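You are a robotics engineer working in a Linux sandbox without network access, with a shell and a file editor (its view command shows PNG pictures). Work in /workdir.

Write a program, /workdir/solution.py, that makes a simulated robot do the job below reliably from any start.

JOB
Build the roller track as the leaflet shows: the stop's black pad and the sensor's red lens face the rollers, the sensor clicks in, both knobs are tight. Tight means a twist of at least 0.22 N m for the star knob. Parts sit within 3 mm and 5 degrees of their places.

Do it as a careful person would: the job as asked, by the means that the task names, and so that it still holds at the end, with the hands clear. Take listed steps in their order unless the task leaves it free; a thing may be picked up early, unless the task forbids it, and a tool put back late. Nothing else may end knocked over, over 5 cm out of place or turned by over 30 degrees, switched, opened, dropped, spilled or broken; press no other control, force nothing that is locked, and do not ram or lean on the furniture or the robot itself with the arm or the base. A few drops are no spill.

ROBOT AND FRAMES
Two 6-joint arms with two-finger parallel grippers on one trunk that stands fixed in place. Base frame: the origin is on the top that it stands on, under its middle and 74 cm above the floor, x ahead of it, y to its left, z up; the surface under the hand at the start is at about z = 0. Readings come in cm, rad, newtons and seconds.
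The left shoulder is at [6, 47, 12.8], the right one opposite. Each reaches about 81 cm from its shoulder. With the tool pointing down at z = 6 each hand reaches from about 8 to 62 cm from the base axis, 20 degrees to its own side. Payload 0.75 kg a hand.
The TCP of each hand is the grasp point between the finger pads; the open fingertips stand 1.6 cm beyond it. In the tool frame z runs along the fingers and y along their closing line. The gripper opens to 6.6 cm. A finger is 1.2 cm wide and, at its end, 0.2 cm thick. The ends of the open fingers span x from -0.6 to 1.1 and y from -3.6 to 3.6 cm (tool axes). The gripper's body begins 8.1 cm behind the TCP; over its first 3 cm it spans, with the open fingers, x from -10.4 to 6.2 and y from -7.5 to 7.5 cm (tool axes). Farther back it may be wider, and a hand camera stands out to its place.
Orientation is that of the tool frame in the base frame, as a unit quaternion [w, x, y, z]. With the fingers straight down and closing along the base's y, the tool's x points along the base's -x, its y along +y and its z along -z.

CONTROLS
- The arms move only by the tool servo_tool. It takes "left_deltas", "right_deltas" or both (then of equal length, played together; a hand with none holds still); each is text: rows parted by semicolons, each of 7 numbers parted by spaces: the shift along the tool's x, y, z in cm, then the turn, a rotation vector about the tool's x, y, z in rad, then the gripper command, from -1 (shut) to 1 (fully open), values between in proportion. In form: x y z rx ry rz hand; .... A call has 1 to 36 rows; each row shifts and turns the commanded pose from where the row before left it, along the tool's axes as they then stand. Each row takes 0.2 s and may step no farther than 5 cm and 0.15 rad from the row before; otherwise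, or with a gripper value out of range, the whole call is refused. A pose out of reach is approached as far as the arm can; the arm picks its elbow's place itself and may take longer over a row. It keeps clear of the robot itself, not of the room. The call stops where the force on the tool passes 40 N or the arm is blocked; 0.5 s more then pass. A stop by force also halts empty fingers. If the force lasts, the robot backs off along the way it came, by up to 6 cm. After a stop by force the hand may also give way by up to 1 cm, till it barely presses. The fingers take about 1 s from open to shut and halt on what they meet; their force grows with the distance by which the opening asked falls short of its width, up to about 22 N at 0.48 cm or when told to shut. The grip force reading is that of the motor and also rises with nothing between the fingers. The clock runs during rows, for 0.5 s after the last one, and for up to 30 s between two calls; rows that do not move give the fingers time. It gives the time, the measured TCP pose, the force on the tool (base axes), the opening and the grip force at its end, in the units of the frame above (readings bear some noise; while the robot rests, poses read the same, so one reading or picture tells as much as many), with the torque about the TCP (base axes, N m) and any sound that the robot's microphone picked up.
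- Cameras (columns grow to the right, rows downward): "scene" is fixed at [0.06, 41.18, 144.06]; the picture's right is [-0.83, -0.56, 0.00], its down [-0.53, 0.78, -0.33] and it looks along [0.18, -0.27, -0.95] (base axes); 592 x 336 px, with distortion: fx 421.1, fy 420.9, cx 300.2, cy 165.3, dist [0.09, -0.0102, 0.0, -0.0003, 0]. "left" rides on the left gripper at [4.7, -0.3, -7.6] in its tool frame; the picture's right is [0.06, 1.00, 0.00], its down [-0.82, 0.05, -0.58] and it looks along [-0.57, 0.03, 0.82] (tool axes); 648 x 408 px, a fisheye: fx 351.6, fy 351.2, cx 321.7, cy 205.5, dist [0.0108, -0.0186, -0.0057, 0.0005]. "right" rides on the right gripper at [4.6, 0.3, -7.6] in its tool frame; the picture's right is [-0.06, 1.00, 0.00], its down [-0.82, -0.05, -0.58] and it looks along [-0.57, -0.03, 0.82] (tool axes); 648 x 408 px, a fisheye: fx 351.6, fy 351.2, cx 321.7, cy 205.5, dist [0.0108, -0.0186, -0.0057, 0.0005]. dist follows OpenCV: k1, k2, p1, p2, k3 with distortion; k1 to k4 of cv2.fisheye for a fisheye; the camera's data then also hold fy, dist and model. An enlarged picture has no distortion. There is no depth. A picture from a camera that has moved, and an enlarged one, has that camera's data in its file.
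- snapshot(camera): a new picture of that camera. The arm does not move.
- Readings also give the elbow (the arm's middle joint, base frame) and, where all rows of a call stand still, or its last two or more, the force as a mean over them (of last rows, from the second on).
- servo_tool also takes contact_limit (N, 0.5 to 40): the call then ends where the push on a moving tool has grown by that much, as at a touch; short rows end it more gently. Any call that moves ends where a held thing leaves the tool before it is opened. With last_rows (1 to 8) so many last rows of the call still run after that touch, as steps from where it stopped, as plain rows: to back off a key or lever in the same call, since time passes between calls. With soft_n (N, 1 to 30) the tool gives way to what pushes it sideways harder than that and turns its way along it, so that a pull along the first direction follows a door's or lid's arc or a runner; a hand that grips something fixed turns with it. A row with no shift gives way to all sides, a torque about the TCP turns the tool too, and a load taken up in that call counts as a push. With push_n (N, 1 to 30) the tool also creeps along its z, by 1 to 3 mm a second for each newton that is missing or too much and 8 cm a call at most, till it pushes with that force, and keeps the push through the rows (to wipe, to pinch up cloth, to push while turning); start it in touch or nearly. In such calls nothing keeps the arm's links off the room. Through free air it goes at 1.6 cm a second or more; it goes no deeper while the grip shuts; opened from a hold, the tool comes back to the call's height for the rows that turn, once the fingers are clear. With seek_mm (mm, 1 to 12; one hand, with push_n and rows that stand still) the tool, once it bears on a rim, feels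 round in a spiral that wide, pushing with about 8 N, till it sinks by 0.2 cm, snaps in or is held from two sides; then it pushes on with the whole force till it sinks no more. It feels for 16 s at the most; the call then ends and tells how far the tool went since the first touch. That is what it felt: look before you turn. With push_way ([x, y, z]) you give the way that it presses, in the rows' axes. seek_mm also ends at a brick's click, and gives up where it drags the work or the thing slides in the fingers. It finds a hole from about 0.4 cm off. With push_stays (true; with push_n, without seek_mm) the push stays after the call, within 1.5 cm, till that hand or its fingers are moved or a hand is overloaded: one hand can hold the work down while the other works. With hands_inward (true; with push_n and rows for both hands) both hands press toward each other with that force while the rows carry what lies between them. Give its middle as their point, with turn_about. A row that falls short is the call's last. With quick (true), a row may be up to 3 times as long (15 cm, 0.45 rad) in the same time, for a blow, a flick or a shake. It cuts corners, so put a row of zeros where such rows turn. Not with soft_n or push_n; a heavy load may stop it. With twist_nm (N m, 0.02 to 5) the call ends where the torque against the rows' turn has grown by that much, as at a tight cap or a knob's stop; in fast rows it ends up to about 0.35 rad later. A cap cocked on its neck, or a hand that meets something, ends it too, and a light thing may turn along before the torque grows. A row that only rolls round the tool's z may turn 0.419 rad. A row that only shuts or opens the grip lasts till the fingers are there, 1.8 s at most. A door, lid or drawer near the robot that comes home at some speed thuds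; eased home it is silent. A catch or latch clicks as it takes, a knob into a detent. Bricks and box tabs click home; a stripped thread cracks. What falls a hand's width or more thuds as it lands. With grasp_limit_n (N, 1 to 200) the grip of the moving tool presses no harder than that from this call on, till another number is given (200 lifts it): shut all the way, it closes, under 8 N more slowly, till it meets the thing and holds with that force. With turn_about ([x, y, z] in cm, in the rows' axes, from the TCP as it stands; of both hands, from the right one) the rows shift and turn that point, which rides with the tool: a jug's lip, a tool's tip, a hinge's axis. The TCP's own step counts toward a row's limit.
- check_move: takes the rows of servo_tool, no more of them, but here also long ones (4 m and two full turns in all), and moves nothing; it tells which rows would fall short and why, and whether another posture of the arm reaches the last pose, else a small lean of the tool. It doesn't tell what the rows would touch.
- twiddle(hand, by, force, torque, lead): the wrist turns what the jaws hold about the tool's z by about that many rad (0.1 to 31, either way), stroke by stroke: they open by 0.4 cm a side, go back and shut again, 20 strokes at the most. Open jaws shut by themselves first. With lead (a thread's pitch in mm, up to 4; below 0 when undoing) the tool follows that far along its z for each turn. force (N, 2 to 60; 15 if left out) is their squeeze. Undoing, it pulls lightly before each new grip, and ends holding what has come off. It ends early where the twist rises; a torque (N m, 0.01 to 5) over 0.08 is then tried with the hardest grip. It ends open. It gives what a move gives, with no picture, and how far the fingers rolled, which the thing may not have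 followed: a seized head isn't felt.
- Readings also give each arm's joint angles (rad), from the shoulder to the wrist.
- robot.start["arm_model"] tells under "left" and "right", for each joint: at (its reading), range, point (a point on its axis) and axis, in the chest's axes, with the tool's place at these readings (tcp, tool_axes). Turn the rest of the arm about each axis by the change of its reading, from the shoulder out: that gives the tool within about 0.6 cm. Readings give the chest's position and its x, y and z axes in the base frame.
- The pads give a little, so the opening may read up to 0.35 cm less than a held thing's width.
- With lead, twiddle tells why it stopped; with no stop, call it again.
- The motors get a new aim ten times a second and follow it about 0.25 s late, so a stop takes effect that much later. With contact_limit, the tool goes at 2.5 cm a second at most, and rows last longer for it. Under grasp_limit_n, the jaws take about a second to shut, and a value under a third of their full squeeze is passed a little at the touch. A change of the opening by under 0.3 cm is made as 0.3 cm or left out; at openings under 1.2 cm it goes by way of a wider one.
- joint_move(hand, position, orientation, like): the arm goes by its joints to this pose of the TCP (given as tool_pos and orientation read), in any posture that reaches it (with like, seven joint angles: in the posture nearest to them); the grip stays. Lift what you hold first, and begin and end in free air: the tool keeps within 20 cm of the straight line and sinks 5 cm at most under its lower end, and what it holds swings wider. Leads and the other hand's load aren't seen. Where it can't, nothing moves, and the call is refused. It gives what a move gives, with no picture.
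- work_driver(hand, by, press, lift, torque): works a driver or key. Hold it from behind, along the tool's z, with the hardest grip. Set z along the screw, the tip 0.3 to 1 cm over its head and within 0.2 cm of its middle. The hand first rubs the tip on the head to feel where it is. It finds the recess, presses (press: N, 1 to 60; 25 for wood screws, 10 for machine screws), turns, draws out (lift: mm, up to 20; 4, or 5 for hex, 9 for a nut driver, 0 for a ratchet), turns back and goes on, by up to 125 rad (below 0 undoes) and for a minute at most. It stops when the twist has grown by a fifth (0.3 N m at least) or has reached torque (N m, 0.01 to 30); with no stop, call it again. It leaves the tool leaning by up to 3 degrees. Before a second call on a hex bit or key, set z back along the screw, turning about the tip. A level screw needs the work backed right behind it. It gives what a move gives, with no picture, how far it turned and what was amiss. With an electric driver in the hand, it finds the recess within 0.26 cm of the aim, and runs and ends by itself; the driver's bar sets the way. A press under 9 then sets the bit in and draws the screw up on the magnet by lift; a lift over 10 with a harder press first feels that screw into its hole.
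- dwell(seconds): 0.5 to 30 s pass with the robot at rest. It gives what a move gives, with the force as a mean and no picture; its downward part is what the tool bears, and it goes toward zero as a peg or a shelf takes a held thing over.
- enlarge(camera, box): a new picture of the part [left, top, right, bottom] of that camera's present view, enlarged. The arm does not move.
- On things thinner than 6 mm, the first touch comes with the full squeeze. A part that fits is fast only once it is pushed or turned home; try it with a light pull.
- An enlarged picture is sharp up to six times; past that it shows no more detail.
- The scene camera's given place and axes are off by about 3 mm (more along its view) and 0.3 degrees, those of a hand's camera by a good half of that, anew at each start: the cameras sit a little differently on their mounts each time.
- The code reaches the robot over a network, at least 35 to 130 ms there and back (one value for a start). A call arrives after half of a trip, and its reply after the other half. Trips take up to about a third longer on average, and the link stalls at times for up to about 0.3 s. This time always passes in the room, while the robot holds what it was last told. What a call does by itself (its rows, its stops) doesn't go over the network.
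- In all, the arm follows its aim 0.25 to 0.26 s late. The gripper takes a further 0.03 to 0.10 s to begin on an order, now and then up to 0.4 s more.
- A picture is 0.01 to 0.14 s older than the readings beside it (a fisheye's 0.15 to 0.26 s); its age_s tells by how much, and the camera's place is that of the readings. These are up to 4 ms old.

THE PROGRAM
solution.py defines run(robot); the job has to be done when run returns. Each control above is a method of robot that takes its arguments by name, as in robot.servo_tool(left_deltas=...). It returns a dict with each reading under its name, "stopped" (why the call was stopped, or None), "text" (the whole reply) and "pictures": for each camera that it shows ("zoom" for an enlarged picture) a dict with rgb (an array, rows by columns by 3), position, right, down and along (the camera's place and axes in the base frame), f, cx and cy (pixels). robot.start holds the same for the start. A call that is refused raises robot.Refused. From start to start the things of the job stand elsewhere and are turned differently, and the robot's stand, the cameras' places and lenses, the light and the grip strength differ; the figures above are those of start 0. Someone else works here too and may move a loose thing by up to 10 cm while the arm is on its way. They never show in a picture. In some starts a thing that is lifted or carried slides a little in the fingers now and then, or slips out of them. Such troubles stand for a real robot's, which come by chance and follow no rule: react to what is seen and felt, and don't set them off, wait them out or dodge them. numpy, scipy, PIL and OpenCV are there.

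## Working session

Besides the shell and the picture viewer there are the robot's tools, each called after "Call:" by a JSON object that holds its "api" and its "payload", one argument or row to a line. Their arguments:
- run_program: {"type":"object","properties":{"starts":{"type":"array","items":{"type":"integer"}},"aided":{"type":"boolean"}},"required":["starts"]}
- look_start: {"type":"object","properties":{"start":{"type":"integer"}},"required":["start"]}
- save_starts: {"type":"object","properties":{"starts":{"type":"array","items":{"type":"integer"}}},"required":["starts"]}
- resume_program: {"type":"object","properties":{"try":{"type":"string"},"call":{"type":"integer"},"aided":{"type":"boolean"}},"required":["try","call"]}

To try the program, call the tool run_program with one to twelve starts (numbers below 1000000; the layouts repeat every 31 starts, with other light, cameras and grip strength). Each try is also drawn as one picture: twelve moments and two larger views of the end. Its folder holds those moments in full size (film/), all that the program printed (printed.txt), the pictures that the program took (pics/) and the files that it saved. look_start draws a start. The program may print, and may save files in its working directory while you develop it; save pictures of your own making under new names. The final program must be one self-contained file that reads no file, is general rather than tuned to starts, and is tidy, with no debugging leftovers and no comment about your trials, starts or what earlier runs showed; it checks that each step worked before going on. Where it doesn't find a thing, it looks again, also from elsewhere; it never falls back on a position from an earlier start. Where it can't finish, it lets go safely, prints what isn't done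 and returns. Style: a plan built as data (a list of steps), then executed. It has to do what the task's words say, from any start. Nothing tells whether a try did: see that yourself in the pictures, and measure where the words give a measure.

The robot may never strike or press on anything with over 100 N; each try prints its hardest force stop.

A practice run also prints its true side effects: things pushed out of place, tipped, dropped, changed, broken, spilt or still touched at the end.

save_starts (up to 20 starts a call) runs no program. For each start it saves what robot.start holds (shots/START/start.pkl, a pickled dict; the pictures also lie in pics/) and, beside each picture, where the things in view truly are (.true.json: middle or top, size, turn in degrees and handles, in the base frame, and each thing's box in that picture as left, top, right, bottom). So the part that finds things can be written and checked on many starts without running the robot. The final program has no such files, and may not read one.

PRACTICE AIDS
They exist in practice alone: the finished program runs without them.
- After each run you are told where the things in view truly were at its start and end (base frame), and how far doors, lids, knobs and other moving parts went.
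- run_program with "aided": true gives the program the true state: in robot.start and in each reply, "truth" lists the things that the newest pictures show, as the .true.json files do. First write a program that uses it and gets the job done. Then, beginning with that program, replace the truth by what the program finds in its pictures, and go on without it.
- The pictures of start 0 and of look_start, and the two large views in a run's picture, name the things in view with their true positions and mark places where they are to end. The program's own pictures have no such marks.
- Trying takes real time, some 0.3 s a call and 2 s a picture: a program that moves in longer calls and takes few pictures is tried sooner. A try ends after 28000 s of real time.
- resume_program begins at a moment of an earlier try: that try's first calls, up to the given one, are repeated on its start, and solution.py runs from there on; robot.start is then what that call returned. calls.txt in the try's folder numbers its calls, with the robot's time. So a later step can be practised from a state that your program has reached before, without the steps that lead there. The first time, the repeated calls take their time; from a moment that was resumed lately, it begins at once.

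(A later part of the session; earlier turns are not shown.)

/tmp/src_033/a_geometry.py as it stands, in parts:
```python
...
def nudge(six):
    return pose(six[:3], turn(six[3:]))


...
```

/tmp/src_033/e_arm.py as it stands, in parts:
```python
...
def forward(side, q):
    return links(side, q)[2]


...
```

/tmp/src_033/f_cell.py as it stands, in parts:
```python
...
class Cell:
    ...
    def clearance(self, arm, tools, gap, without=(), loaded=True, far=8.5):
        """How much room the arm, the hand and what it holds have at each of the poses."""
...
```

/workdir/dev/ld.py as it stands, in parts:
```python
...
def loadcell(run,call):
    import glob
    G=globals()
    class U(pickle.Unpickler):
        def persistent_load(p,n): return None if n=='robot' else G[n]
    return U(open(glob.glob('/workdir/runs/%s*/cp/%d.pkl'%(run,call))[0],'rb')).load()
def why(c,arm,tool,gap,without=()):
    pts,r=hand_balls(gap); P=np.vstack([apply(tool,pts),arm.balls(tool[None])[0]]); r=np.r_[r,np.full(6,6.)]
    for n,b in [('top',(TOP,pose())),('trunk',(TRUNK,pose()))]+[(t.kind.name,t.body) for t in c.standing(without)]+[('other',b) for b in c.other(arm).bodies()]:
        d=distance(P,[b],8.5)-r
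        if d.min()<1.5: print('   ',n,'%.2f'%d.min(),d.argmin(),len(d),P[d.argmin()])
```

View /workdir/pics/a.png

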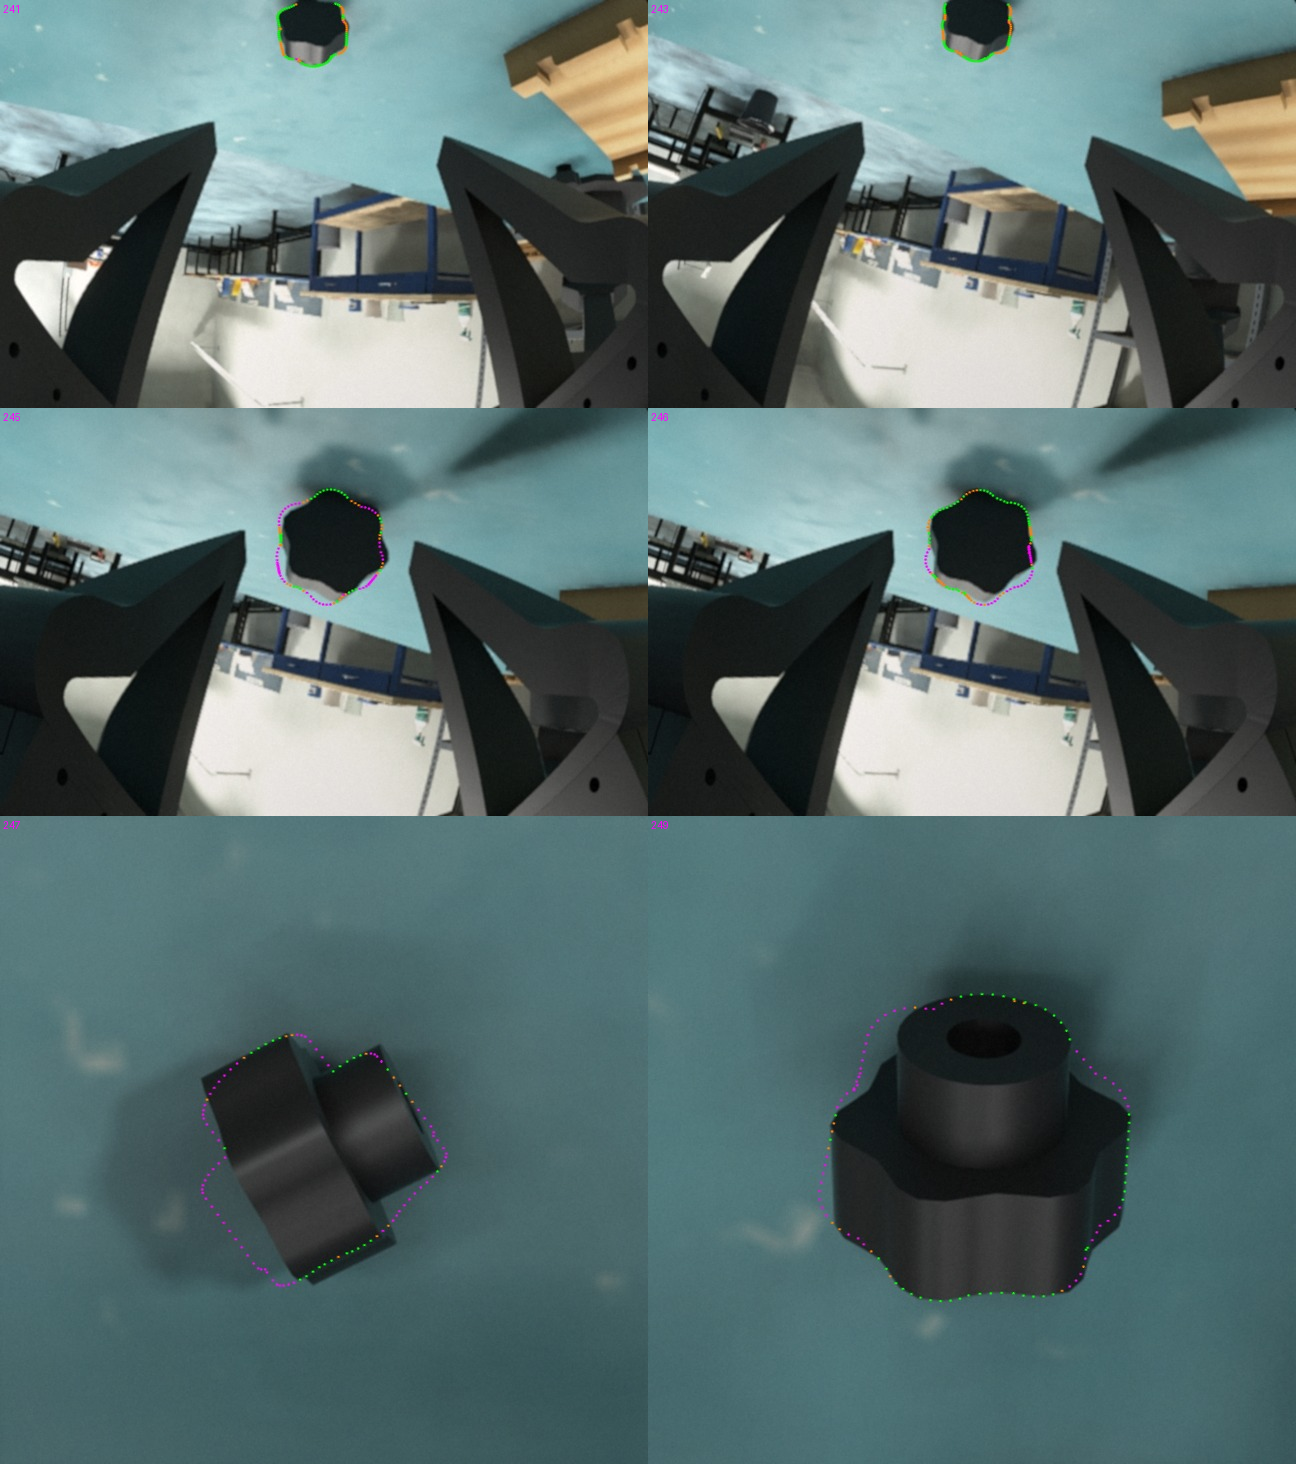

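```bash
cd /workdir; cat dev/hooks.py | head -150; cat src/b_parts.py
```

```text
import os,pickle,time,json
import numpy as np, cv2
np.set_printoptions(precision=2,suppress=True,linewidth=220)
class Dev:
    def __init__(s,G): s.G=G; s.f=None; s.n=0; s.t=0; s.calls=0; s.pic=0; s.truth={}; s.moves=[]; s.t0=time.time(); s.keep=True
    def log(s,*a):
        if s.f is None: s.f=open('dev.log','w')
        print('%d|%.0f'%(s.calls,s.t),*a,file=s.f,flush=True)
    def called(s,cell,name,args,r):
        s.calls+=1; s.t=r.get('t',s.t); s.cell=cell
        if r.get('pictures'): s.pic+=1
        if r.get('truth'): s.truth=r['truth']
        extra=[l for l in r['text'].split('\n') if not l.startswith(('left_','right_','t:','chest','taken','stops so far')) and 'joints allow' not in l and 'times; it has' not in l]
        if extra or r.get('stopped'): s.log('  >>',name,{k:v for k,v in args.items() if 'deltas' not in k},r.get('stopped'),'|'.join(extra)[:500])
    def setback(s,e):
        import traceback
        s.log('SETBACK',e)
        if not isinstance(e,s.G['Setback']):
            s.log('CRASH',traceback.format_exc())
            if s.opt.get('mock'): raise e
    def moved(s,arm,goal,way,run,free,r):
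        s.moves.append((arm.name,goal,arm.read,arm.aim,way,run,free,arm.held and arm.held.kind.name,arm.force,s.calls))
        if len(s.moves)%20==0: s.save()
    def save(s): pickle.dump(s.moves,open('moves.pkl','wb'))
    def err(s,t):
        G=s.G; names={'frame':'track frame','cradle':'roller cradle','sensor':'photo sensor'}
        tr=s.truth['things'] if isinstance(s.truth,dict) and 'things' in s.truth else s.truth
        c=[x for x in tr or [] if isinstance(x,dict) and x.get('name')==names.get(t.kind.name,t.kind.name)]
        if not c: return ''
        p=G['apply'](t.pose,(2.25,1.4,3.2)) if t.kind.name=='frame' else t.centre
        x=min(c,key=lambda x:np.linalg.norm(x['centre']-p)); return 'e'+str(np.round(p-x['centre'],2))
    def fitted(s,cell,eye,things,fit,tag=''):
        G=s.G; s.n+=1; v=fit.view; P=fit.poses; out=[]
        for k,t in enumerate(things):
            d=G['difference'](G['inverse'](fit.start[0])@fit.start[k+1],G['inverse'](P[0])@P[k+1])
            out.append('%s m%.2f n%.0f d%.2f/%.1f %s'%(t.kind.name,fit.match[k],fit.shown[k],np.linalg.norm(d[:3]),np.degrees(np.linalg.norm(d[3:])),s.err(t)))
        s.log('fit#%d'%s.n,tag,eye.name,'z' if not v.fisheye and not any(v.dist) else '','x%.1f'%np.linalg.norm(fit.x),' ; '.join(out))
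        im=np.ascontiguousarray(v.rgb).copy()
        for _,e,_ in fit.edges():
            o,st=e.search(2.5)
            for p,oo,ss in zip(e.pixels,o,st):
                c=(0,255,0) if ss>0 and abs(oo)<1.2 else (255,0,255) if ss==0 else (255,128,0)
                cv2.circle(im,tuple(int(x) for x in p*16),10,c,-1,cv2.LINE_AA,4)
        os.makedirs('fits',exist_ok=True); cv2.imwrite('fits/%03d.jpg'%s.n,im[...,::-1],[1,92])
        if s.keep:
            kinds={id(K.shape):n for n,K in G.items() if isinstance(K,G['Kind'])}; kinds.update({id(S):n for n,S in G.items() if isinstance(S,G['Shape'])}); kinds.update({id(S):k for k,S in G['FINGERS'].items()})
            nm=lambda B:[(kinds[id(a)],b) for a,b in B]
            vv={k:x for k,x in v.__dict__.items() if k not in('image','rgb','camera')}
            pickle.dump(dict(view=vv,png=cv2.imencode('.png',v.rgb)[1],start=fit.start,shapes=[kinds[id(x)] for x in fit.shapes],root=fit.root,x=fit.x,others=nm(fit.others),riders=nm(fit.riders),eye=eye.name,truth=s.truth),open('fits/%03d.pkl'%s.n,'wb'))
    def state(s,cell):
        if s.opt.pop('force',0):
            for g in s.G['GUIDE'].grasps+s.G['SENSOR'].grasps:
                if not (g.askew or g.width>4): g.cost0=g.cost; g.cost+=50
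        for a in cell.arms: s.log(a.name,'off',np.degrees(a.offsets),'sd',np.degrees(np.sqrt(np.diag(cell.belief.covariance)[a.offset_span])),'sag',np.degrees(a.sag),'fr',np.degrees(a.friction))
        for t in cell.things:
            if t.found: s.log('  ',t.kind.name,t.centre,'%.0f'%np.degrees(s.G['heading'](t.pose)),s.err(t))
        s.log('real %.0fs cpu %.0fs pics %d'%(time.time()-s.t0,time.process_time(),s.pic)); s.save()
    def _names(s): return {id(v):k for k,v in s.G.items() if isinstance(v,(s.G['Kind'],s.G['Shape'])) or isinstance(v,type) and v.__module__==s.G['Kind'].__module__}
    def checkpoint(s,cell):
        if s.opt.get('mock'): return
        N=s._names(); N[id(cell.robot)]='robot'
        class P(pickle.Pickler):
            def persistent_id(p,o): return N.get(id(o))
            def reducer_override(p,o):
                if isinstance(o,s.G['View']): return (object.__new__,(type(o),),{k:v for k,v in o.__dict__.items() if k not in('rgb','image')})
                if id(type(o)) in N and not isinstance(o,(type,tuple)): return (object.__new__,(type(o),),o.__dict__)
                return NotImplemented
        os.makedirs('cp',exist_ok=True); P(open('cp/%d.pkl'%s.calls,'wb')).dump(cell)
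    def restore(s,robot):
        if 'resume' not in s.opt: return None
        import glob
        run,call=s.opt['resume']
        class U(pickle.Unpickler):
            def persistent_load(p,n): return robot if n=='robot' else s.G[n]
        s.calls=call; cell=U(open(glob.glob('/workdir/runs/%s/cp/%d.pkl'%(run,call))[0],'rb')).load(); return cell
    def peek(s,cell,arm):
        if s.opt.get('mock') or not s.opt.get('peek'): return
        cell.picture(cell.other(arm).camera,cell.outline([arm.held]))
        tr=s.truth['things'] if isinstance(s.truth,dict) and 'things' in s.truth else s.truth
        s.log('PEEK',[(x['name'],x['centre'],x['yaw'],x['tilt']) for x in tr or [] if x['name'] in('star knob','guide rail','track frame','photo sensor') and x['centre'][2]>2])
    def guessed(s,cell,view,thing,guesses):
        G=s.G
        for g in guesses[:4]:
            thing.put(g.place,np.zeros(6)); s.log('   guess %.0f m%.2f n%.0f'%(g.score,g.met/g.shown,g.shown),thing.centre,'up',g.place[2,:3],s.err(thing))
        if guesses:
            thing.put(guesses[0].place,np.full(6,1e-3)); s.fitted(cell,view.camera,[thing],cell.fit(view,[thing])[0].refine((3,)),'guess')
        thing.lose()
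    def drop(s,cell,arm,where):
        G=s.G; D=s.opt.get('drop')
        for g in arm.held.kind.grasps: g.cost=getattr(g,'cost0',g.cost)
        if not D or D[0][0] not in arm.held.kind.name or D[0][1]!=where: return
        _,_,up,rv=D.pop(0)
        if up or any(rv):
            T=G['raised'](arm.pose,up)@G['pose'](rotation=G['turn'](np.radians(rv)))
            try: cell.travel(arm,arm.within_reach(T,58))
            except G['Setback'] as e: s.log('drop pose',e); cell.travel(arm,arm.within_reach(G['raised'](arm.pose,up),58))
        s.log('DROP',arm.held.kind.name,arm.held.centre); arm.set_opening(G['WIDE']); arm.set_opening(0); s.checkpoint(cell)
        raise G['Setback']('dropped')
    def slip(s,arm,path,free):
        rate=s.opt.get('slip')
        if not rate or not arm.held or not free or getattr(s,'busy',0): return
        if not hasattr(s,'rng'): s.rng=np.random.default_rng(int(abs(arm.read).sum()*1e6))
        if s.rng.uniform()>rate*len(path)*s.opt.get('weights',{}).get(arm.held.kind.name.split()[-1],1): return
        s.busy=1
        try: arm.follow(path[:s.rng.integers(len(path))+1])
        finally: s.busy=0
        s.log('DROP',arm.held.kind.name,arm.held.centre,'in frame',s.G['apply'](s.G['inverse'](s.cell.frame.pose),arm.held.centre)); arm.set_opening(min(arm.gap+1.2,6.6)); arm.set_opening(0)
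        raise s.G['Setback']('dropped')
    def untwist(s,cell):
        if not s.opt.get('untwist'): return
        G=s.G
        for knob in [t for t in cell.things if t.kind is G['KNOB'] and t.fitted][-1:]:
            arm=knob.arm; tools=np.array([knob.pose@G['flat'](0,0,k*np.pi/3)@G['KNOB'].grasps[0].pose for k in range(6)])
            T=tools[arm.strain(tools).argmin()]; arm.set_opening(5.2); cell.hover(arm,T,2.5); arm.line(T); arm.settle(T,G['box']((-1.5,1.5),(0,),(0,)),0.1,3); arm.set_opening(0)
            for k in range(45):
                arm.roll(-0.015); s.log('UNTWIST %.3f %.2f gap %.2f'%(arm.q[5],-arm.torque@arm.pose[:3,2],arm.gap))
            arm.set_opening(5.2); G['withdraw'](arm)
# --------------------------------------------------------------------------------------
# The parts of the kit, the bench and the gripper
# --------------------------------------------------------------------------------------

HALF_TURN = flat(0, 0, np.pi)
TIP = 1.58          # from the TCP to the fingertips
PAD_X = 0.3         # the middle of the pads, along the tool's x
WIDE = 6.6          # the opening of the open gripper
SIDE_Y, SIDE_TOP = 11.39, 4.1
SLOTS = 4.6 * (np.arange(6) - 2.5)
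CRADLE_BEDS = [pose((x, 0, 2.2)) for x in (-5.6, 0, 5.6)]


class Kind:
    """What is known of a sort of thing.

    `tint` is its first solid's colour against the bench's, as logarithms: red over green, blue
    over green, and green. `rests` are the ways it can lie on the bench, the usual one first, and
    `yaws` the headings, in degrees, at which it is looked for. `stands` are the ways it may be set
    down. `twins` are turns that leave it the same, `mix_ups` turns after which it only looks much
    the same. `passes` are grasps in which it is handed to the other hand once it has fallen over.
    A thing that may lie turned any way about an axis has that as `spin`.

    Its `skin` is a few points on its edges, its `core` a few well inside it, and its `marks` are
    the points that tell whether it lies in its place.
    """

    def __init__(self, name, solids, tint=None, rests=(pose(),), yaws=range(0, 180, 3), stands=(), twins=(pose(),),
                 mix_ups=(), grasps=(), passes=(), spin=None, **sampling):
        self.name, self.shape, self.tint = name, Shape(solids, **sampling), tint
        self.rests, self.yaws, self.stands = rests, yaws, stands or all_ways(rests[:1], 15)
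        self.twins, self.mix_ups, self.grasps, self.passes = twins, list(mix_ups), list(grasps), passes
        self.skin = spread_out(self.shape.at, int(30 + 6 * min(self.shape.radius, 15)))
        self.marks = self.shape.centre + np.outer((-1, 1), self.shape.half * spin) if spin else self.skin
        half = solids[0].half * np.where(solids[0].half > 0.7 * solids[0].half.max(), 0.7, 0.4)
        self.core = solids[0].centre + np.vstack([box(*[(-h, h) for h in half * share]) for share in (0.2, 0.6, 1)])


class Grasp:
    """A pose of the tool in a thing's axes, with the width between the fingers.

    A grasp that is askew only serves to fetch a thing from a place that is hard to reach.
    """

    def __init__(self, place, width, cost, askew=False):
        self.pose, self.width, self.cost, self.askew = place, width, cost, askew


def all_ways(rests, degrees):
    """The resting poses, turned to all headings in such steps."""
    return [flat(0, 0, yaw * DEG) @ rest for rest in rests for yaw in range(0, 360, degrees)]


def resting(solids, rotation):
    """The pose in which the solids, turned so, touch the bench with their middle over the origin."""
    points = np.vstack([solid.points for solid in solids]) @ rotation.T
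    return pose(np.r_[-(points.max(0) + points.min(0))[:2] / 2, -points[:, 2].min()], rotation)


def grasps(point, closing, approach, pitches, width, beyond, cost=0.0, pad=PAD_X):
    """Grasps over a point, both ways round, with the fingertips `beyond` it."""
    for pitch, sign in itertools.product(pitches, (1, -1)):
        y, z = sign * np.array(closing, float), turn(np.multiply(closing, pitch * DEG)) @ approach
        R = np.c_[np.cross(y, z), y, z]
        yield Grasp(pose(point - R @ (pad, 0, TIP - beyond), R), width, cost)


def askew(holds, degrees):
    """The grasps, drawn back a little and leaning to either side about their fingertips."""
    for grasp, sign in itertools.product(holds, (1, -1)):
        place = grasp.pose @ pose((0, 0, TIP - 0.47), rot_x(sign * degrees * DEG)) @ pose((0, 0, -TIP))
        yield Grasp(place, grasp.width + 0.15, grasp.cost + 2, askew=True)


def comb(ends, ys, foot, top, slots, looks):
    """A wall with chamfered slots, each given by its middle, half width and floor."""
    solids, start, lead = [], ends[0], 0
    for middle, half, floor in slots + [(ends[1], 0, None)]:
        end, trail = middle - half, 0.17 if floor else 0
        solids.append(Solid(prism([(start, foot), (end, foot), (end, top - trail), (end - trail, top),
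                                   (start + lead, top), (start, top - lead)], ys), looks))
        if floor:
            solids.append(Solid(box((end, middle + half), ys, (foot, floor)), looks))
        start, lead = middle + half, trail
    return solids


def frame_kind():
    """Its origin lies between the studs; x runs to the stop's slot, y to the socket's side."""
    solids = [Solid(box((s * 9.55, s * 13.46), (-10.39, 10.39), (0.3, 1.24)), "top") for s in (1, -1)]
    solids.append(Solid(box((12.16, 15.24), (12.95, 15.24), (0.12, 3.38)), "dark"))
    slots = [(x, 0.46, 3.0) for x in SLOTS] + [(16.3, 0.77, 2.6)]
    for y in (SIDE_Y, -SIDE_Y):
        solids += comb((-13.98, 18.48), (y - 1, y + 1), 0.1, SIDE_TOP, slots, "top")
        solids.append(Solid(lathe([(SIDE_TOP, 0.39), (6.12, 0.39), (6.42, 0.31)], 2, (0, y, 0), 16), "any"))
        for x in (-9.2, 9.2):
            solids.append(Solid(lathe([(SIDE_TOP, 0.3), (5.03, 0.3), (5.31, 0.18)], 2, (x, y, 0), 16), "any"))
    return Kind("frame", solids, (0.25, 0, 0.5), mix_ups=[HALF_TURN])


def cradle_kind():
    solids = [Solid(box((-8.2, 8.2), (-12.2, 12.2), (0, 0.5)), "wood")]
    for y in (11.4, -11.4):
        solids += comb((-8.2, 8.2), (y - 0.8, y + 0.8), 0.5, 2.6, [(x, 0.55, 1.8) for x in (-5.6, 0, 5.6)], "wood")
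    return Kind("cradle", solids, (0.44, -0.29, -0.2), twins=[pose(), HALF_TURN])


def roller_kind(name, tint):
    solids = [Solid(lathe([(-10.32, 0.95), (-10.05, 1.15), (10.05, 1.15), (10.32, 0.95)], 1, sides=32), "any"),
              Solid(lathe([(-11.8, 0.4), (11.8, 0.4)], 1, sides=16), "any")]
    spins = np.arange(-60, 61, 10) * DEG
    holds = [g for R in map(rot_y, spins[3:-3])
             for g in grasps((0, 0, 0), R[:, 0], -R[:, 2], range(-30, 31, 10), 2.3, 0.8)]
    twins = [T @ pose(rotation=rot_y(a)) for T in (pose(), HALF_TURN) for a in spins]
    return Kind(name, solids, tint, [pose((0, 0, 1.15))], twins=twins, grasps=holds, spin=(0, 1, 0))


def stop_kind():
    """Its pad is on the side of -x."""
    solids = [Solid(box((-0.69, 0.69), (-12.4, 12.4), (1.15, 5)), "red"),
              Solid(box((-0.69, 0.69), (-10.32, 10.32), (0, 1.15)), "red"),
              Solid(box((-1, -0.69), (-9, 9), (3.2, 4.7)), "dark")]
    holds = grasps((-0.15, 0, 4.0), (1, 0, 0), -UP, range(-40, 41, 10), 1.7, 0.7)
    passes = [g for y in (4, -4) for x in (1, -1) for g in grasps((0, y, 2.5), UP, (x, 0, 0), (-20, 0, 20), 5.0, 0.35)]
    rests = [pose()] + all_ways([resting(solids, rot_y(np.pi / 2))], 180)
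    return Kind("end stop", solids, (1.1, -0.1, -0.95), rests, mix_ups=[HALF_TURN], grasps=holds, passes=passes)


def sensor_kind():
    """Its lens looks along -y, its cable stub along +y."""
    solids = [Solid(box((-1.09, 1.09), (-0.68, 0.68), (0, 4.2)), "blue"),
              Solid(lathe([(0.68, 0.4), (1.32, 0.4)], 1, (0, 0, 3.27), 16), "any"),
              Solid(box((-0.8, 0.8), (-0.71, -0.68), (2.1, 3.6)), "red")]
    rests = [resting(solids, R) for R in (rot_x(np.pi / 2), np.eye(3), rot_x(-80 * DEG), rot_x(np.pi),
                                          rot_y(np.pi / 2), rot_y(-np.pi / 2))]
    holds = list(grasps((0, 0, 3.3), (1, 0, 0), -UP, (-20, -10, 0, 10, 20), 2.2, 0.5))
    holds += grasps((0, 0.15, 3.0), (1, 0, 0), -UP, (-42, -48), 2.2, 0.3)
    holds += grasps((0, 0.1, 2.2), (1, 0, 0), -UP, (-70, -90, -110), 2.2, 0.45)
    # The rest serve a sensor that lies far out or has fallen over.
    holds += grasps((0, 0.1, 2.1), UP, (0, -1, 0), (-40, -20, 20, 40), 4.2, 0.35, 2)
    holds += grasps((0, 0.15, 1.2), (1, 0, 0), -UP, (-135, -170, 170), 2.2, 0.3, 2)
    holds += grasps((0, -0.1, 3.0), (1, 0, 0), -UP, (30, 42, 60, 80, 100), 2.2, 0.4, 2)
    holds += [g for x in (1, -1) for g in grasps((0.3 * x, 0, 1.2), (0, x, 0), -UP, (45, 75, 105), 1.4, 0.4, 2)]
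    half_turns = [pose((0, 0, 2.1), turn(np.pi * axis)) @ pose((0, 0, -2.1)) for axis in np.eye(3)]
    return Kind("sensor", solids, (-0.22, 0.52, -0.25), rests, range(0, 180, 15), all_ways(rests[:2], 20),
                mix_ups=half_turns, grasps=holds, spacing=0.12)


def guide_kind():
    solids = [Solid(box((-12.8, 12.8), (-1, 1), (0, 1.57)), "yellow")]
    for x, r in ((-9.2, 0.365), (0, 0.465), (9.2, 0.365)):
        solids.append(Solid(lathe([(0, r), (1.57, r)], 2, (x, 0, 0), 16), "top", hole=True))
    holds = [g for x in (0, -4.6, 4.6)
             for g in grasps((x, 0, 0.9), (0, 1, 0), -UP, range(-40, 41, 10), 2.0, 0.55, abs(x) / 2)]
    holds += askew([g for x in (-3, 3) for g in grasps((x, 0, 0.9), (0, 1, 0), -UP, (-30, 0, 30), 2.0, 0.55)], 20)
    passes = [g for x in (4, -4) for y in (1, -1) for g in grasps((x, 0, 0.8), UP, (0, y, 0), (-20, 0, 20), 1.6, 0.3)]
    return Kind("guide rail", solids, (0.36, -0.95, 0.4), [pose(), resting(solids, rot_x(np.pi / 2))],
                twins=[pose(), HALF_TURN], grasps=holds, passes=passes)


def knob_kind():
    """It is held between its lobes, or by their tips when it has to be turned over."""
    solids = [Solid(lathe([(1.1, 1.55), (2.5, 1.55)]), "black"), Solid(lathe([(0, 1.0), (1.1, 1.0)]), "black")]
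    sixths = [rot_z(k * np.pi / 3) for k in range(6)]
    solids += [Solid(lathe([(1.1, 0.64), (2.5, 0.64)], 2, 1.15 * R[:, 0], 16), "black") for R in sixths]
    holds = [g for R in sixths[:3] for g in grasps((0, 0, 1.8), R[:, 1], -UP, (0,), 3.25, 0.7, pad=0)]
    holds += [g for R in sixths[:3] for g in grasps((0, 0, 1.8), R[:, 1], -UP, (-45, -30, -15, 15, 30, 45), 3.25, 0.6)]
    holds += [g for R in sixths for g in grasps((0, 0, 1.6), R[:, 0], -UP, (42, 48, 90, 135, 170), 3.55, 0.35, 2)]
    rests = [pose(), resting(solids, rot_x(np.pi))] + all_ways([resting(solids, rot_x(a * DEG)) for a in (90, 60)], 60)
    stands = [pose()] + all_ways([resting(solids, rot_x(np.pi / 2) @ R) for R in sixths], 30)
    return Kind("star knob", solids, (0.27, 0, -0.55), rests, range(0, 60, 20), stands, all_ways([pose()], 30),
                [flat(0, 0, 20 * DEG), flat(0, 0, -20 * DEG)], holds, spin=(0, 0, 1), spacing=0.15)


def leaflet_kind():
    """The sheet on its stand, which leans back along +x."""
    solids = [Solid(prism([(-9.6, 0.3), (-9.4, 0.2), (5.55, 26.4), (5.35, 26.5)], (-21, 21)), "paper")]
    for k in range(1, 9):
        solids.append(Solid(prism([(-9.2 + 1.66 * k, 0), (-9.2 + 1.66 * k, 2.9 * k), (9.6, 0)], (-19, 19))))
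    return Kind("leaflet", solids, yaws=range(-16, 17, 2), spacing=1.0)


def bench_kind():
    """The corner between the pegboard ahead and the wall on the right."""
    solids = [Solid(box((-60, 0), (0, 45), (-0.01, 0)), "bench"),
              Solid(box((0.4, 3), (0, 140), (0, 60))), Solid(box((-130, 3), (-7, -4), (0, 100)))]
    return Kind("bench", solids, yaws=range(-8, 9), spacing=1.5,
                real=lambda points: np.abs(points[:, :2]).min(axis=1) < 0.01)


FRAME, CRADLE, LEAFLET, BENCH = frame_kind(), cradle_kind(), leaflet_kind(), bench_kind()
STEEL, BRAKE = roller_kind("steel roller", (0.25, 0, 0.3)), roller_kind("brake roller", (0.26, 0, -0.75))
ROLLERS = (STEEL, BRAKE)
STOP, SENSOR, GUIDE, KNOB = stop_kind(), sensor_kind(), guide_kind(), knob_kind()


def finger_shape(sign):
    """A finger, its pad in the plane y = 0, on the side of y that `sign` gives."""
    blade = [(0.91, 0, TIP), (0.91, 0.17, TIP), (-0.07, 0, 1.54), (-0.07, 0.16, 1.54),
             (-3.2, 0.86, -7), (2.59, 3.94, -7), (2.59, 0.96, -7), (-3.2, 2.5, -7)]
    root = np.vstack([lathe([(0.35, 1.15), (5.5, 1.15)], 1, (1.6, 0, -5.1), 12),
                      box((-2.5, 2.5), (0.55, 5.5), (-6, -8))])
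    return Shape([Solid(np.multiply(blade, (1, sign, 1)), "dark"), Solid(root * (1, sign, 1))])


FINGERS = {sign: finger_shape(sign) for sign in (-1, 1)}
HAND = Shape([Solid(box((-4, 6.2), (-7.5, 7.5), (-13, -8.1))), Solid(box((-10.4, -4), (-3.2, 3.2), (-14, -8.1))),
              Solid(box((-5, 5), (-4.5, 4.5), (-24, -13)))])
LINK = Shape([Solid(box((-4.5, 4.5), (-4.5, 4.5), (-3, 35)))])
TRUNK = Shape([Solid(lathe([(0, 5.5), (5, 5.5)], sides=12)), Solid(lathe([(0, 4.8), (8, 4.8), (13, 3)], sides=12)),
               Solid(np.vstack([lathe([(z, 2.3)], 2, (x, 0, 0), 12) for x, z in ((0, 11), (-17, 62))])),
               Solid(box((-19, -6), (-6, 6), (62, 77)))]
              + [Solid(lathe([(0, r), (h, r)], 2, (6, y, 0), 16)) for y in (47, -47) for r, h in ((11, 3), (9.7, 18))])
TOP = Shape([Solid(box((-100, 200), (-200, 200), (-10, 0)))])
BENCH_FRONT = Shape([Solid(box((-20, 5), (-200, 200), (0, 5)))])       # nothing is set down there
MOUNTS = {"left": pose((4.69, -0.29, -7.69), turn(np.array([-28.06, -26.41, 83.63]) * DEG)),
          "right": pose((4.61, 0.29, -7.54), turn(np.array([-26.88, -28.48, 90.22]) * DEG))}


def fingers(gap):
    return [(shape, pose((0, sign * gap / 2, 0))) for sign, shape in FINGERS.items()]


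def hand_balls(gap):
    """Balls that cover the hand: their middles in the tool's axes, and their radii."""
    blade = FINGERS[1].solids[0].points
    tips, roots = blade[[0, 1, 2, 3]], blade[[6, 5, 4, 7]]
    shares = (0, 0.05, 0.1, 0.16, 0.23, 0.3, 0.4, 0.5, 0.65, 0.8)
    rims = np.vstack([tips + share * (roots - tips) for share in shares])
    finger = np.vstack([rims, (rims[1::4] + rims[3::4]) / 2, box((0.5, 2.7), (1, 3, 5), (-4.2,))]) + (0, gap / 2, 0)
    body = np.vstack([box(np.linspace(-3, 5.2, 5), np.linspace(-6.5, 6.5, 7), (-9,)),
                      box((-5, -7, -9.4), (-2.2, 0, 2.2), (-9,)), box((-9.4,), (-2.2, 2.2), (-13,)),
                      box((-3, 5.2), (-6.5, 6.5), (-12,)), box((5, 7.5), (-1.5, 1.5), (-8,))])
    balls = [(finger, 0), (finger * (1, -1, 1), 0), (body, 1.1), (box((0,), (0,), (-16, -20, -24)), 5.5)]
    return np.vstack([p for p, _ in balls]), np.concatenate([np.full(len(p), r) for p, r in balls])
```

```bash
cd /workdir; ls runs/034_start163/film runs/034_start163/cp | tr '\n' ' '; cat dev/ld.py; cat src/g_planner.py
```

```text
runs/034_start163/cp: 0.pkl 1027.pkl 114.pkl 129.pkl 150.pkl 1513.pkl 1538.pkl 164.pkl 1649.pkl 1692.pkl 1780.pkl 182.pkl 196.pkl 219.pkl 233.pkl 236.pkl 265.pkl 269.pkl 310.pkl 330.pkl 344.pkl 366.pkl 434.pkl 483.pkl 500.pkl 503.pkl 52.pkl 557.pkl 586.pkl 605.pkl 625.pkl 657.pkl 66.pkl 675.pkl 693.pkl 696.pkl 753.pkl 84.pkl 97.pkl  runs/034_start163/film: 00_0s.png 01_159s.png 02_619s.png 03_1402s.png 04_1571s.png 05_1981s.png 06_2200s.png 07_2296s.png 08_2576s.png 09_2993s.png 10_3476s.png 11_3879s.png import glob,json,pickle,sys,os,time
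sys.path.insert(0,"/workdir/dev"); import hooks; DEV=hooks.Dev(globals()); DEV.opt={}; DEV.f=sys.stdout
for _f in sorted(glob.glob('/workdir/src/*.py')): exec(compile(''.join('\n' if l.rstrip().endswith('#F') else l for l in open(_f)),_f,'exec'))
np.set_printoptions(precision=2,suppress=True,linewidth=170)
def q2R(q): return Rotation.from_quat([q[1],q[2],q[3],q[0]]).as_matrix()
def overlay(view,edges,scale=2,search=2.5):
    im=cv2.resize(view.rgb,None,fx=scale,fy=scale,interpolation=cv2.INTER_CUBIC)
    for e in edges:
        if not len(e) or e.view is not view: continue
        o,s=e.search(search)
        for p,n,oo,ss in zip(e.pixels,e.across,o,s):
            c=(0,255,0) if ss>0 and abs(oo)<1.2 else (255,0,255) if ss==0 else (255,128,0)
            cv2.circle(im,tuple(int(v) for v in ((p+.5)*scale-.5)*16),12,c,-1,cv2.LINE_AA,4)
    return im
def show(ims,cols=2,out='a'):
    w=max(i.shape[1] for i in ims); h=max(i.shape[0] for i in ims); M=np.zeros((h*((len(ims)+cols-1)//cols),w*cols,3),np.uint8)
    for k,i in enumerate(ims): M[k//cols*h:k//cols*h+i.shape[0],k%cols*w:k%cols*w+i.shape[1]]=i
    cv2.imwrite(f'/workdir/pics/{out}.png',M[...,::-1])
def tpose(t):
    T=flat(*t['centre'][:2],t['yaw']*DEG)
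    return T@pose((-2.25,-1.4,0)) if t['name']=='track frame' else T
def loadfit(run,n):
    d=pickle.load(open(glob.glob(f'/workdir/runs/{run}*/fits/{n:03d}.pkl')[0],'rb')); v=View.__new__(View); v.__dict__.update(d['view'])
    v.rgb=cv2.imdecode(d['png'],1); v.image=cv2.GaussianBlur(v.rgb.astype(np.float32),(0,0),0.7)
    def sh(n):
        x=FINGERS[n] if isinstance(n,int) else globals()[n]
        return x.shape if isinstance(x,Kind) else x
    f=Fit(v,d['start'][0],[(sh(a),b) for a,b in zip(d['shapes'],d['start'][1:])],np.eye(len(d['root'])),[(sh(a),b) for a,b in d['others']],[(sh(a),b) for a,b in d['riders']])
    f.root=d['root']; f.x=np.zeros(len(d['x'])); f.x0=d['x']; f.d=d; return f
def ov(f,scale=1): return overlay(f.view,[e for _,e,_ in f.edges()],scale)
def parfit(fits,make,P,steps,rounds=2):
    """coordinate search on shape parameters for the summed score"""
    def val(P):
        S=make(P); t=0
        for f in fits: f.shapes[0]=S; x=f.x.copy(); f.refine((4,3)); t+=f.match[0]; f.xn=f.x; f.x=x
        return t/len(fits)
    best=val(P)
    for s in steps:
      for r in range(rounds):
        for k in P:
            for d in (s,-s):
                Q=dict(P); Q[k]+=d; v=val(Q)
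                if v>best:
                    best,P=v,Q
                    for f in fits: f.x=f.xn
                    break
      print(s,round(best,3),{k:round(v,3) for k,v in P.items()})
    val(P); return P
def loadcell(run,call):
    import glob
    G=globals()
    class U(pickle.Unpickler):
        def persistent_load(p,n): return None if n=='robot' else G[n]
    return U(open(glob.glob('/workdir/runs/%s*/cp/%d.pkl'%(run,call))[0],'rb')).load()
def why(c,arm,tool,gap,without=()):
    pts,r=hand_balls(gap); P=np.vstack([apply(tool,pts),arm.balls(tool[None])[0]]); r=np.r_[r,np.full(6,6.)]
    for n,b in [('top',(TOP,pose())),('trunk',(TRUNK,pose()))]+[(t.kind.name,t.body) for t in c.standing(without)]+[('other',b) for b in c.other(arm).bodies()]:
        d=distance(P,[b],8.5)-r
        if d.min()<1.5: print('   ',n,'%.2f'%d.min(),d.argmin(),len(d),P[d.argmin()])
# --------------------------------------------------------------------------------------
# Choosing the hand, the grasp, and where to set a part down if it has to be taken anew
# --------------------------------------------------------------------------------------

SLACK = 1.5         # how much wider than a part the fingers open around it
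REGRASP = 9.0       # the cost of setting a part down and taking it again


class Transfer:
    """One carry of a part: by which arm, in which grasp, from what opening, and to which pose (None for its seat).

    Where that pose is in the air, `then` is the carry by which the other arm takes over.
    """

    def __init__(self, arm, grasp, slack, spot, then=None):
        self.arm, self.grasp, self.spot, self.then = arm, grasp, spot, then
        self.opening = min(grasp.width + slack, WIDE)


def free_places(bodies, apart):
    """Points on the bench, so far apart, that have room around them."""
    places, chosen = box(np.arange(11, 62, 1.0), np.arange(-48, 49, 1.0), (0.6,)), []
    room = distance(places, bodies)
    while room.max() > 3.2:
        chosen.append(places[room.argmax()] * (1, 1, 0))
        room[np.linalg.norm(places - chosen[-1], axis=1) < apart] = 0
    return chosen


def free_spots(cell, thing):
    """Poses in which the thing could rest on the bench, and a cost for how cramped each is."""
    kind, others = thing.kind, cell.obstacles([thing])[1:] + [(BENCH_FRONT, pose())]
    chosen = free_places(others, 4 if kind.shape.radius < 5 else 2)
    spots = np.array([shifted(kind.stands + all_ways(thing.fallen, 30), place) for place in chosen]).reshape(-1, 4, 4)
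    room = distance(apply(spots, kind.skin[:16 if kind.shape.radius < 5 else 50]), others, 5).min(axis=1)
    return spots[room > 1.5], 6 / room[room > 1.5]


def plan_transfer(cell, thing, seat):
    """The first carry of the cheapest chain of carries that brings the thing to its seat, if there is one."""
    kind, holder = thing.kind, thing.base if thing.base in cell.arms else None
    goals = np.array([cell.frame.pose @ seat.pose @ twin for twin in kind.twins])
    options = [(arm, grasp) for arm in cell.arms for grasp in kind.grasps]
    if holder:
        options.append((holder, Grasp(inverse(thing.local), holder.gap, 0, holder.grasp.askew)))

    def cheapest(spots, cramped, most, slack=SLACK, least=0.08):
        places = np.concatenate([[thing.pose], goals, spots])
        is_goal = (np.arange(len(places)) > 0) & (np.arange(len(places)) <= len(goals))
        lifts = np.where(is_goal, seat.way[0][2, 3] + 0.2, 2.5)[:, None] * UP
        steepest, costs = np.where(is_goal, seat.lean, 60 * DEG), np.full((len(places), len(options)), np.inf)
        for k, (arm, grasp) in enumerate(options):
            fit = (-places[:, 2, :3] @ grasp.pose[:3, 2] > np.cos(steepest)) & ~(is_goal & grasp.askew)
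            tools, tried = places[fit] @ grasp.pose, [g for a, g in thing.failed if a is arm]
            costs[fit, k] = np.maximum(arm.strain(tools), arm.strain(shifted(tools, lifts[fit]))) + grasp.cost
            costs[0, k] += 5 * sum(np.abs(g.pose - grasp.pose)[:3, :3].max() < 0.45 for g in tried)
        if holder:
            costs[0] = np.inf
            costs[0, -1] = 0
        stay = np.r_[np.inf, np.full(len(goals), np.inf), REGRASP + cramped]
        unchecked = np.isfinite(costs)
        unchecked[0] &= not holder
        while True:
            values = [np.where(is_goal, 0, np.inf)]
            onward = [(costs + values[0][:, None]).min(axis=0)]
            for _ in range(3 if len(spots) else 0):
                values.append(np.where(is_goal, 0, stay + (costs + onward[-1]).min(axis=1)))
                onward.append((costs + values[-1][:, None]).min(axis=0))
            if not (costs[0] + onward[-1]).min() < most:
                return None
            chain, at = [], 0
            while not is_goal[at]:
                k = (costs[at] + onward.pop()).argmin()
                chain += [(at, k), ((costs[:, k] + values.pop()).argmin(), k)]
                at = chain[-1][0]
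            for k in {k for at, k in chain if unchecked[at, k]}:
                (arm, grasp), index = options[k], np.flatnonzero(unchecked[:, k])
                for back in (0, 2.5):
                    tools = places[index] @ grasp.pose @ pose((0, 0, -back))
                    room = cell.clearance(arm, tools, grasp.width + slack, [thing], loaded=False, far=6.5)
                    clear = room > np.where((index == 0) | (grasp not in kind.grasps), least, 0.08)
                    costs[index[~clear], k], index = np.inf, index[clear]
                unchecked[:, k] = False
            if all(np.isfinite(costs[link]) for link in chain):
                at, k = chain[1]
                DEV.log("plan", kind.name, [(options[k][0].name, int(k), "%.0f" % costs[at, k], places[at][:2, 3].round().tolist()) for at, k in chain])  #D
                return Transfer(*options[k], slack, None if is_goal[at] else places[at])

    direct = cheapest(np.zeros((0, 4, 4)), np.zeros(0), REGRASP)
    if direct:
        return direct
    # Where the part lies cramped, the fingers open less and may brush its neighbours.
    spots = free_spots(cell, thing)
    return cheapest(*spots, np.inf) or cheapest(*spots, np.inf, 0.6, 0) or cheapest(*spots, np.inf, 0.6, -0.3)


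def plan_handover(cell, thing):
    """The carry that holds a part, which has fallen over, half upright for the other hand to take, if there is one."""
    upright = [g for g in thing.kind.grasps if g.cost == 0 and g.pose[2, 2] < -0.999]
    best, transfer = np.inf, None
    for arm, grasp, slack in itertools.product(cell.arms, thing.kind.passes, (SLACK, 0.6)):
        tools = np.array([thing.pose @ grasp.pose @ pose((0, 0, -back)) for back in (0, 2.5)])
        room = cell.clearance(arm, tools, min(grasp.width + slack, WIDE), [thing], loaded=False).min()
        first = arm.strain(tools).max() + 5 / slack + 5 * thing.failed.count((arm, grasp)) if room > 0 else np.inf
        half_up = pose(rotation=turn(unit(np.cross(grasp.pose[:3, 2], -UP)) * np.pi / 4))
        spots = shifted(all_ways([half_up], 15), (30, 0, 16))
        for second in upright:
            costs = first + arm.strain(spots @ grasp.pose) + cell.other(arm).strain(spots @ second.pose)
            if costs.min() < best:
                best, then = costs.min(), Transfer(cell.other(arm), second, SLACK, None)
                transfer = Transfer(arm, grasp, slack, spots[costs.argmin()], then)
    return transfer


def way_down(cell, arm):
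    """A pose of the tool, leaning as it does now, that has what it holds just over a free part of the bench."""
    thing, others = arm.held, cell.obstacles()[1:] + [(BENCH_FRONT, pose())]
    points = np.vstack([apply(thing.local, thing.kind.shape.corners), hand_balls(arm.gap + SLACK)[0]])
    level = shifted(arm.pose, -thing.centre)
    level = raised(level, 0.15 - apply(level, points)[:, 2].min())
    tools = np.concatenate([shifted(all_ways([level], 30), place) for place in free_places(others, 3)])
    room = distance(apply(tools @ thing.local, thing.kind.skin[:30]), others, 5).min(axis=1)
    costs = np.where(room > 1, arm.strain(tools) + 20 / np.maximum(room, 1), np.inf)
    for k in np.argsort(costs)[:min(np.isfinite(costs).sum(), 300)]:
        if cell.clearance(arm, [raised(tools[k], 1.2)], arm.gap + SLACK)[0] > 0.08:
            return tools[k]
    raise Setback(f"there is no place to set down the {thing.kind.name}")
```

```bash
cd /workdir; cat > /tmp/t1.py <<'E'
exec(open('/workdir/dev/ld.py').read())
M=pickle.load(open('/workdir/runs/034_start163/moves.pkl','rb'))
c=loadcell('034_start163',753); arm=c.arms[0]
print('pose',arm.pose, np.degrees(arm.read), 'force',arm.force, 'gap',arm.gap, arm.opening)
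why(c,arm,arm.pose,arm.gap)
for m in M:
    if 748<=m[-1]<=760:
        print(m[-1],m[0],'goal',np.degrees(m[1]),'read',np.degrees(m[2]),'force',m[8], (forward(1,m[2]+arm.offsets))[:3,3], c.clearance(arm,[forward(1,m[2]+arm.offsets)@nudge(arm.bend)],arm.gap))
E
python3 /tmp/t1.py; ls runs/034_start163/pics | wc -l
```

```text
pose [[ 0.5  -0.8  -0.33 54.74]
 [-0.5  -0.58  0.64 43.59]
 [-0.71 -0.15 -0.69  3.53]
 [ 0.    0.    0.    1.  ]] [ 15.48  57.12  45.15 -30.09 106.91 142.72] force [ 2.7 -0.6  0.6] gap 4.8 4.75
    top 1.40 1 175 [52.62 42.66  1.4 ]
    leaflet -0.01 167 175 [61.39 30.73 17.33]
751 left goal [ 15.54  56.25  44.77 -30.48 107.03 142.92] read [ 15.54  57.18  44.61 -30.19 106.95 142.72] force [ 5.8 -2.   0.4] [54.92 43.52  3.68] [-0.06]
754 left goal [ 16.51  59.92  36.94 -30.8  111.95 140.35] read [ 16.46  60.44  36.55 -31.24 112.53 140.49] force [-11.    2.9   0.6] [55.33 42.45  4.77] [-0.3]
755 left goal [ 17.45  66.04  22.81 -33.36 119.7  135.96] read [ 17.49  61.22  22.32 -33.81 116.61 136.02] force [-12.1   4.9   0.1] [57.52 41.07 10.22] [2.3]
758 left goal [  8.54  43.85  38.46 -15.24 112.14  67.94] read [  8.88  44.4   38.23 -15.53 113.21  67.78] force [-0.9 -0.5 -2.1] [54.77 44.61 15.62] [2.5]
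759 left goal [ -0.62  24.73  54.59   3.54 107.5   -1.73] read [ -0.61  24.53  54.41   3.48 107.95  -1.6 ] force [ 9.  -0.9  3.2] [49.98 46.84 23.35] [2.5]
1324
```

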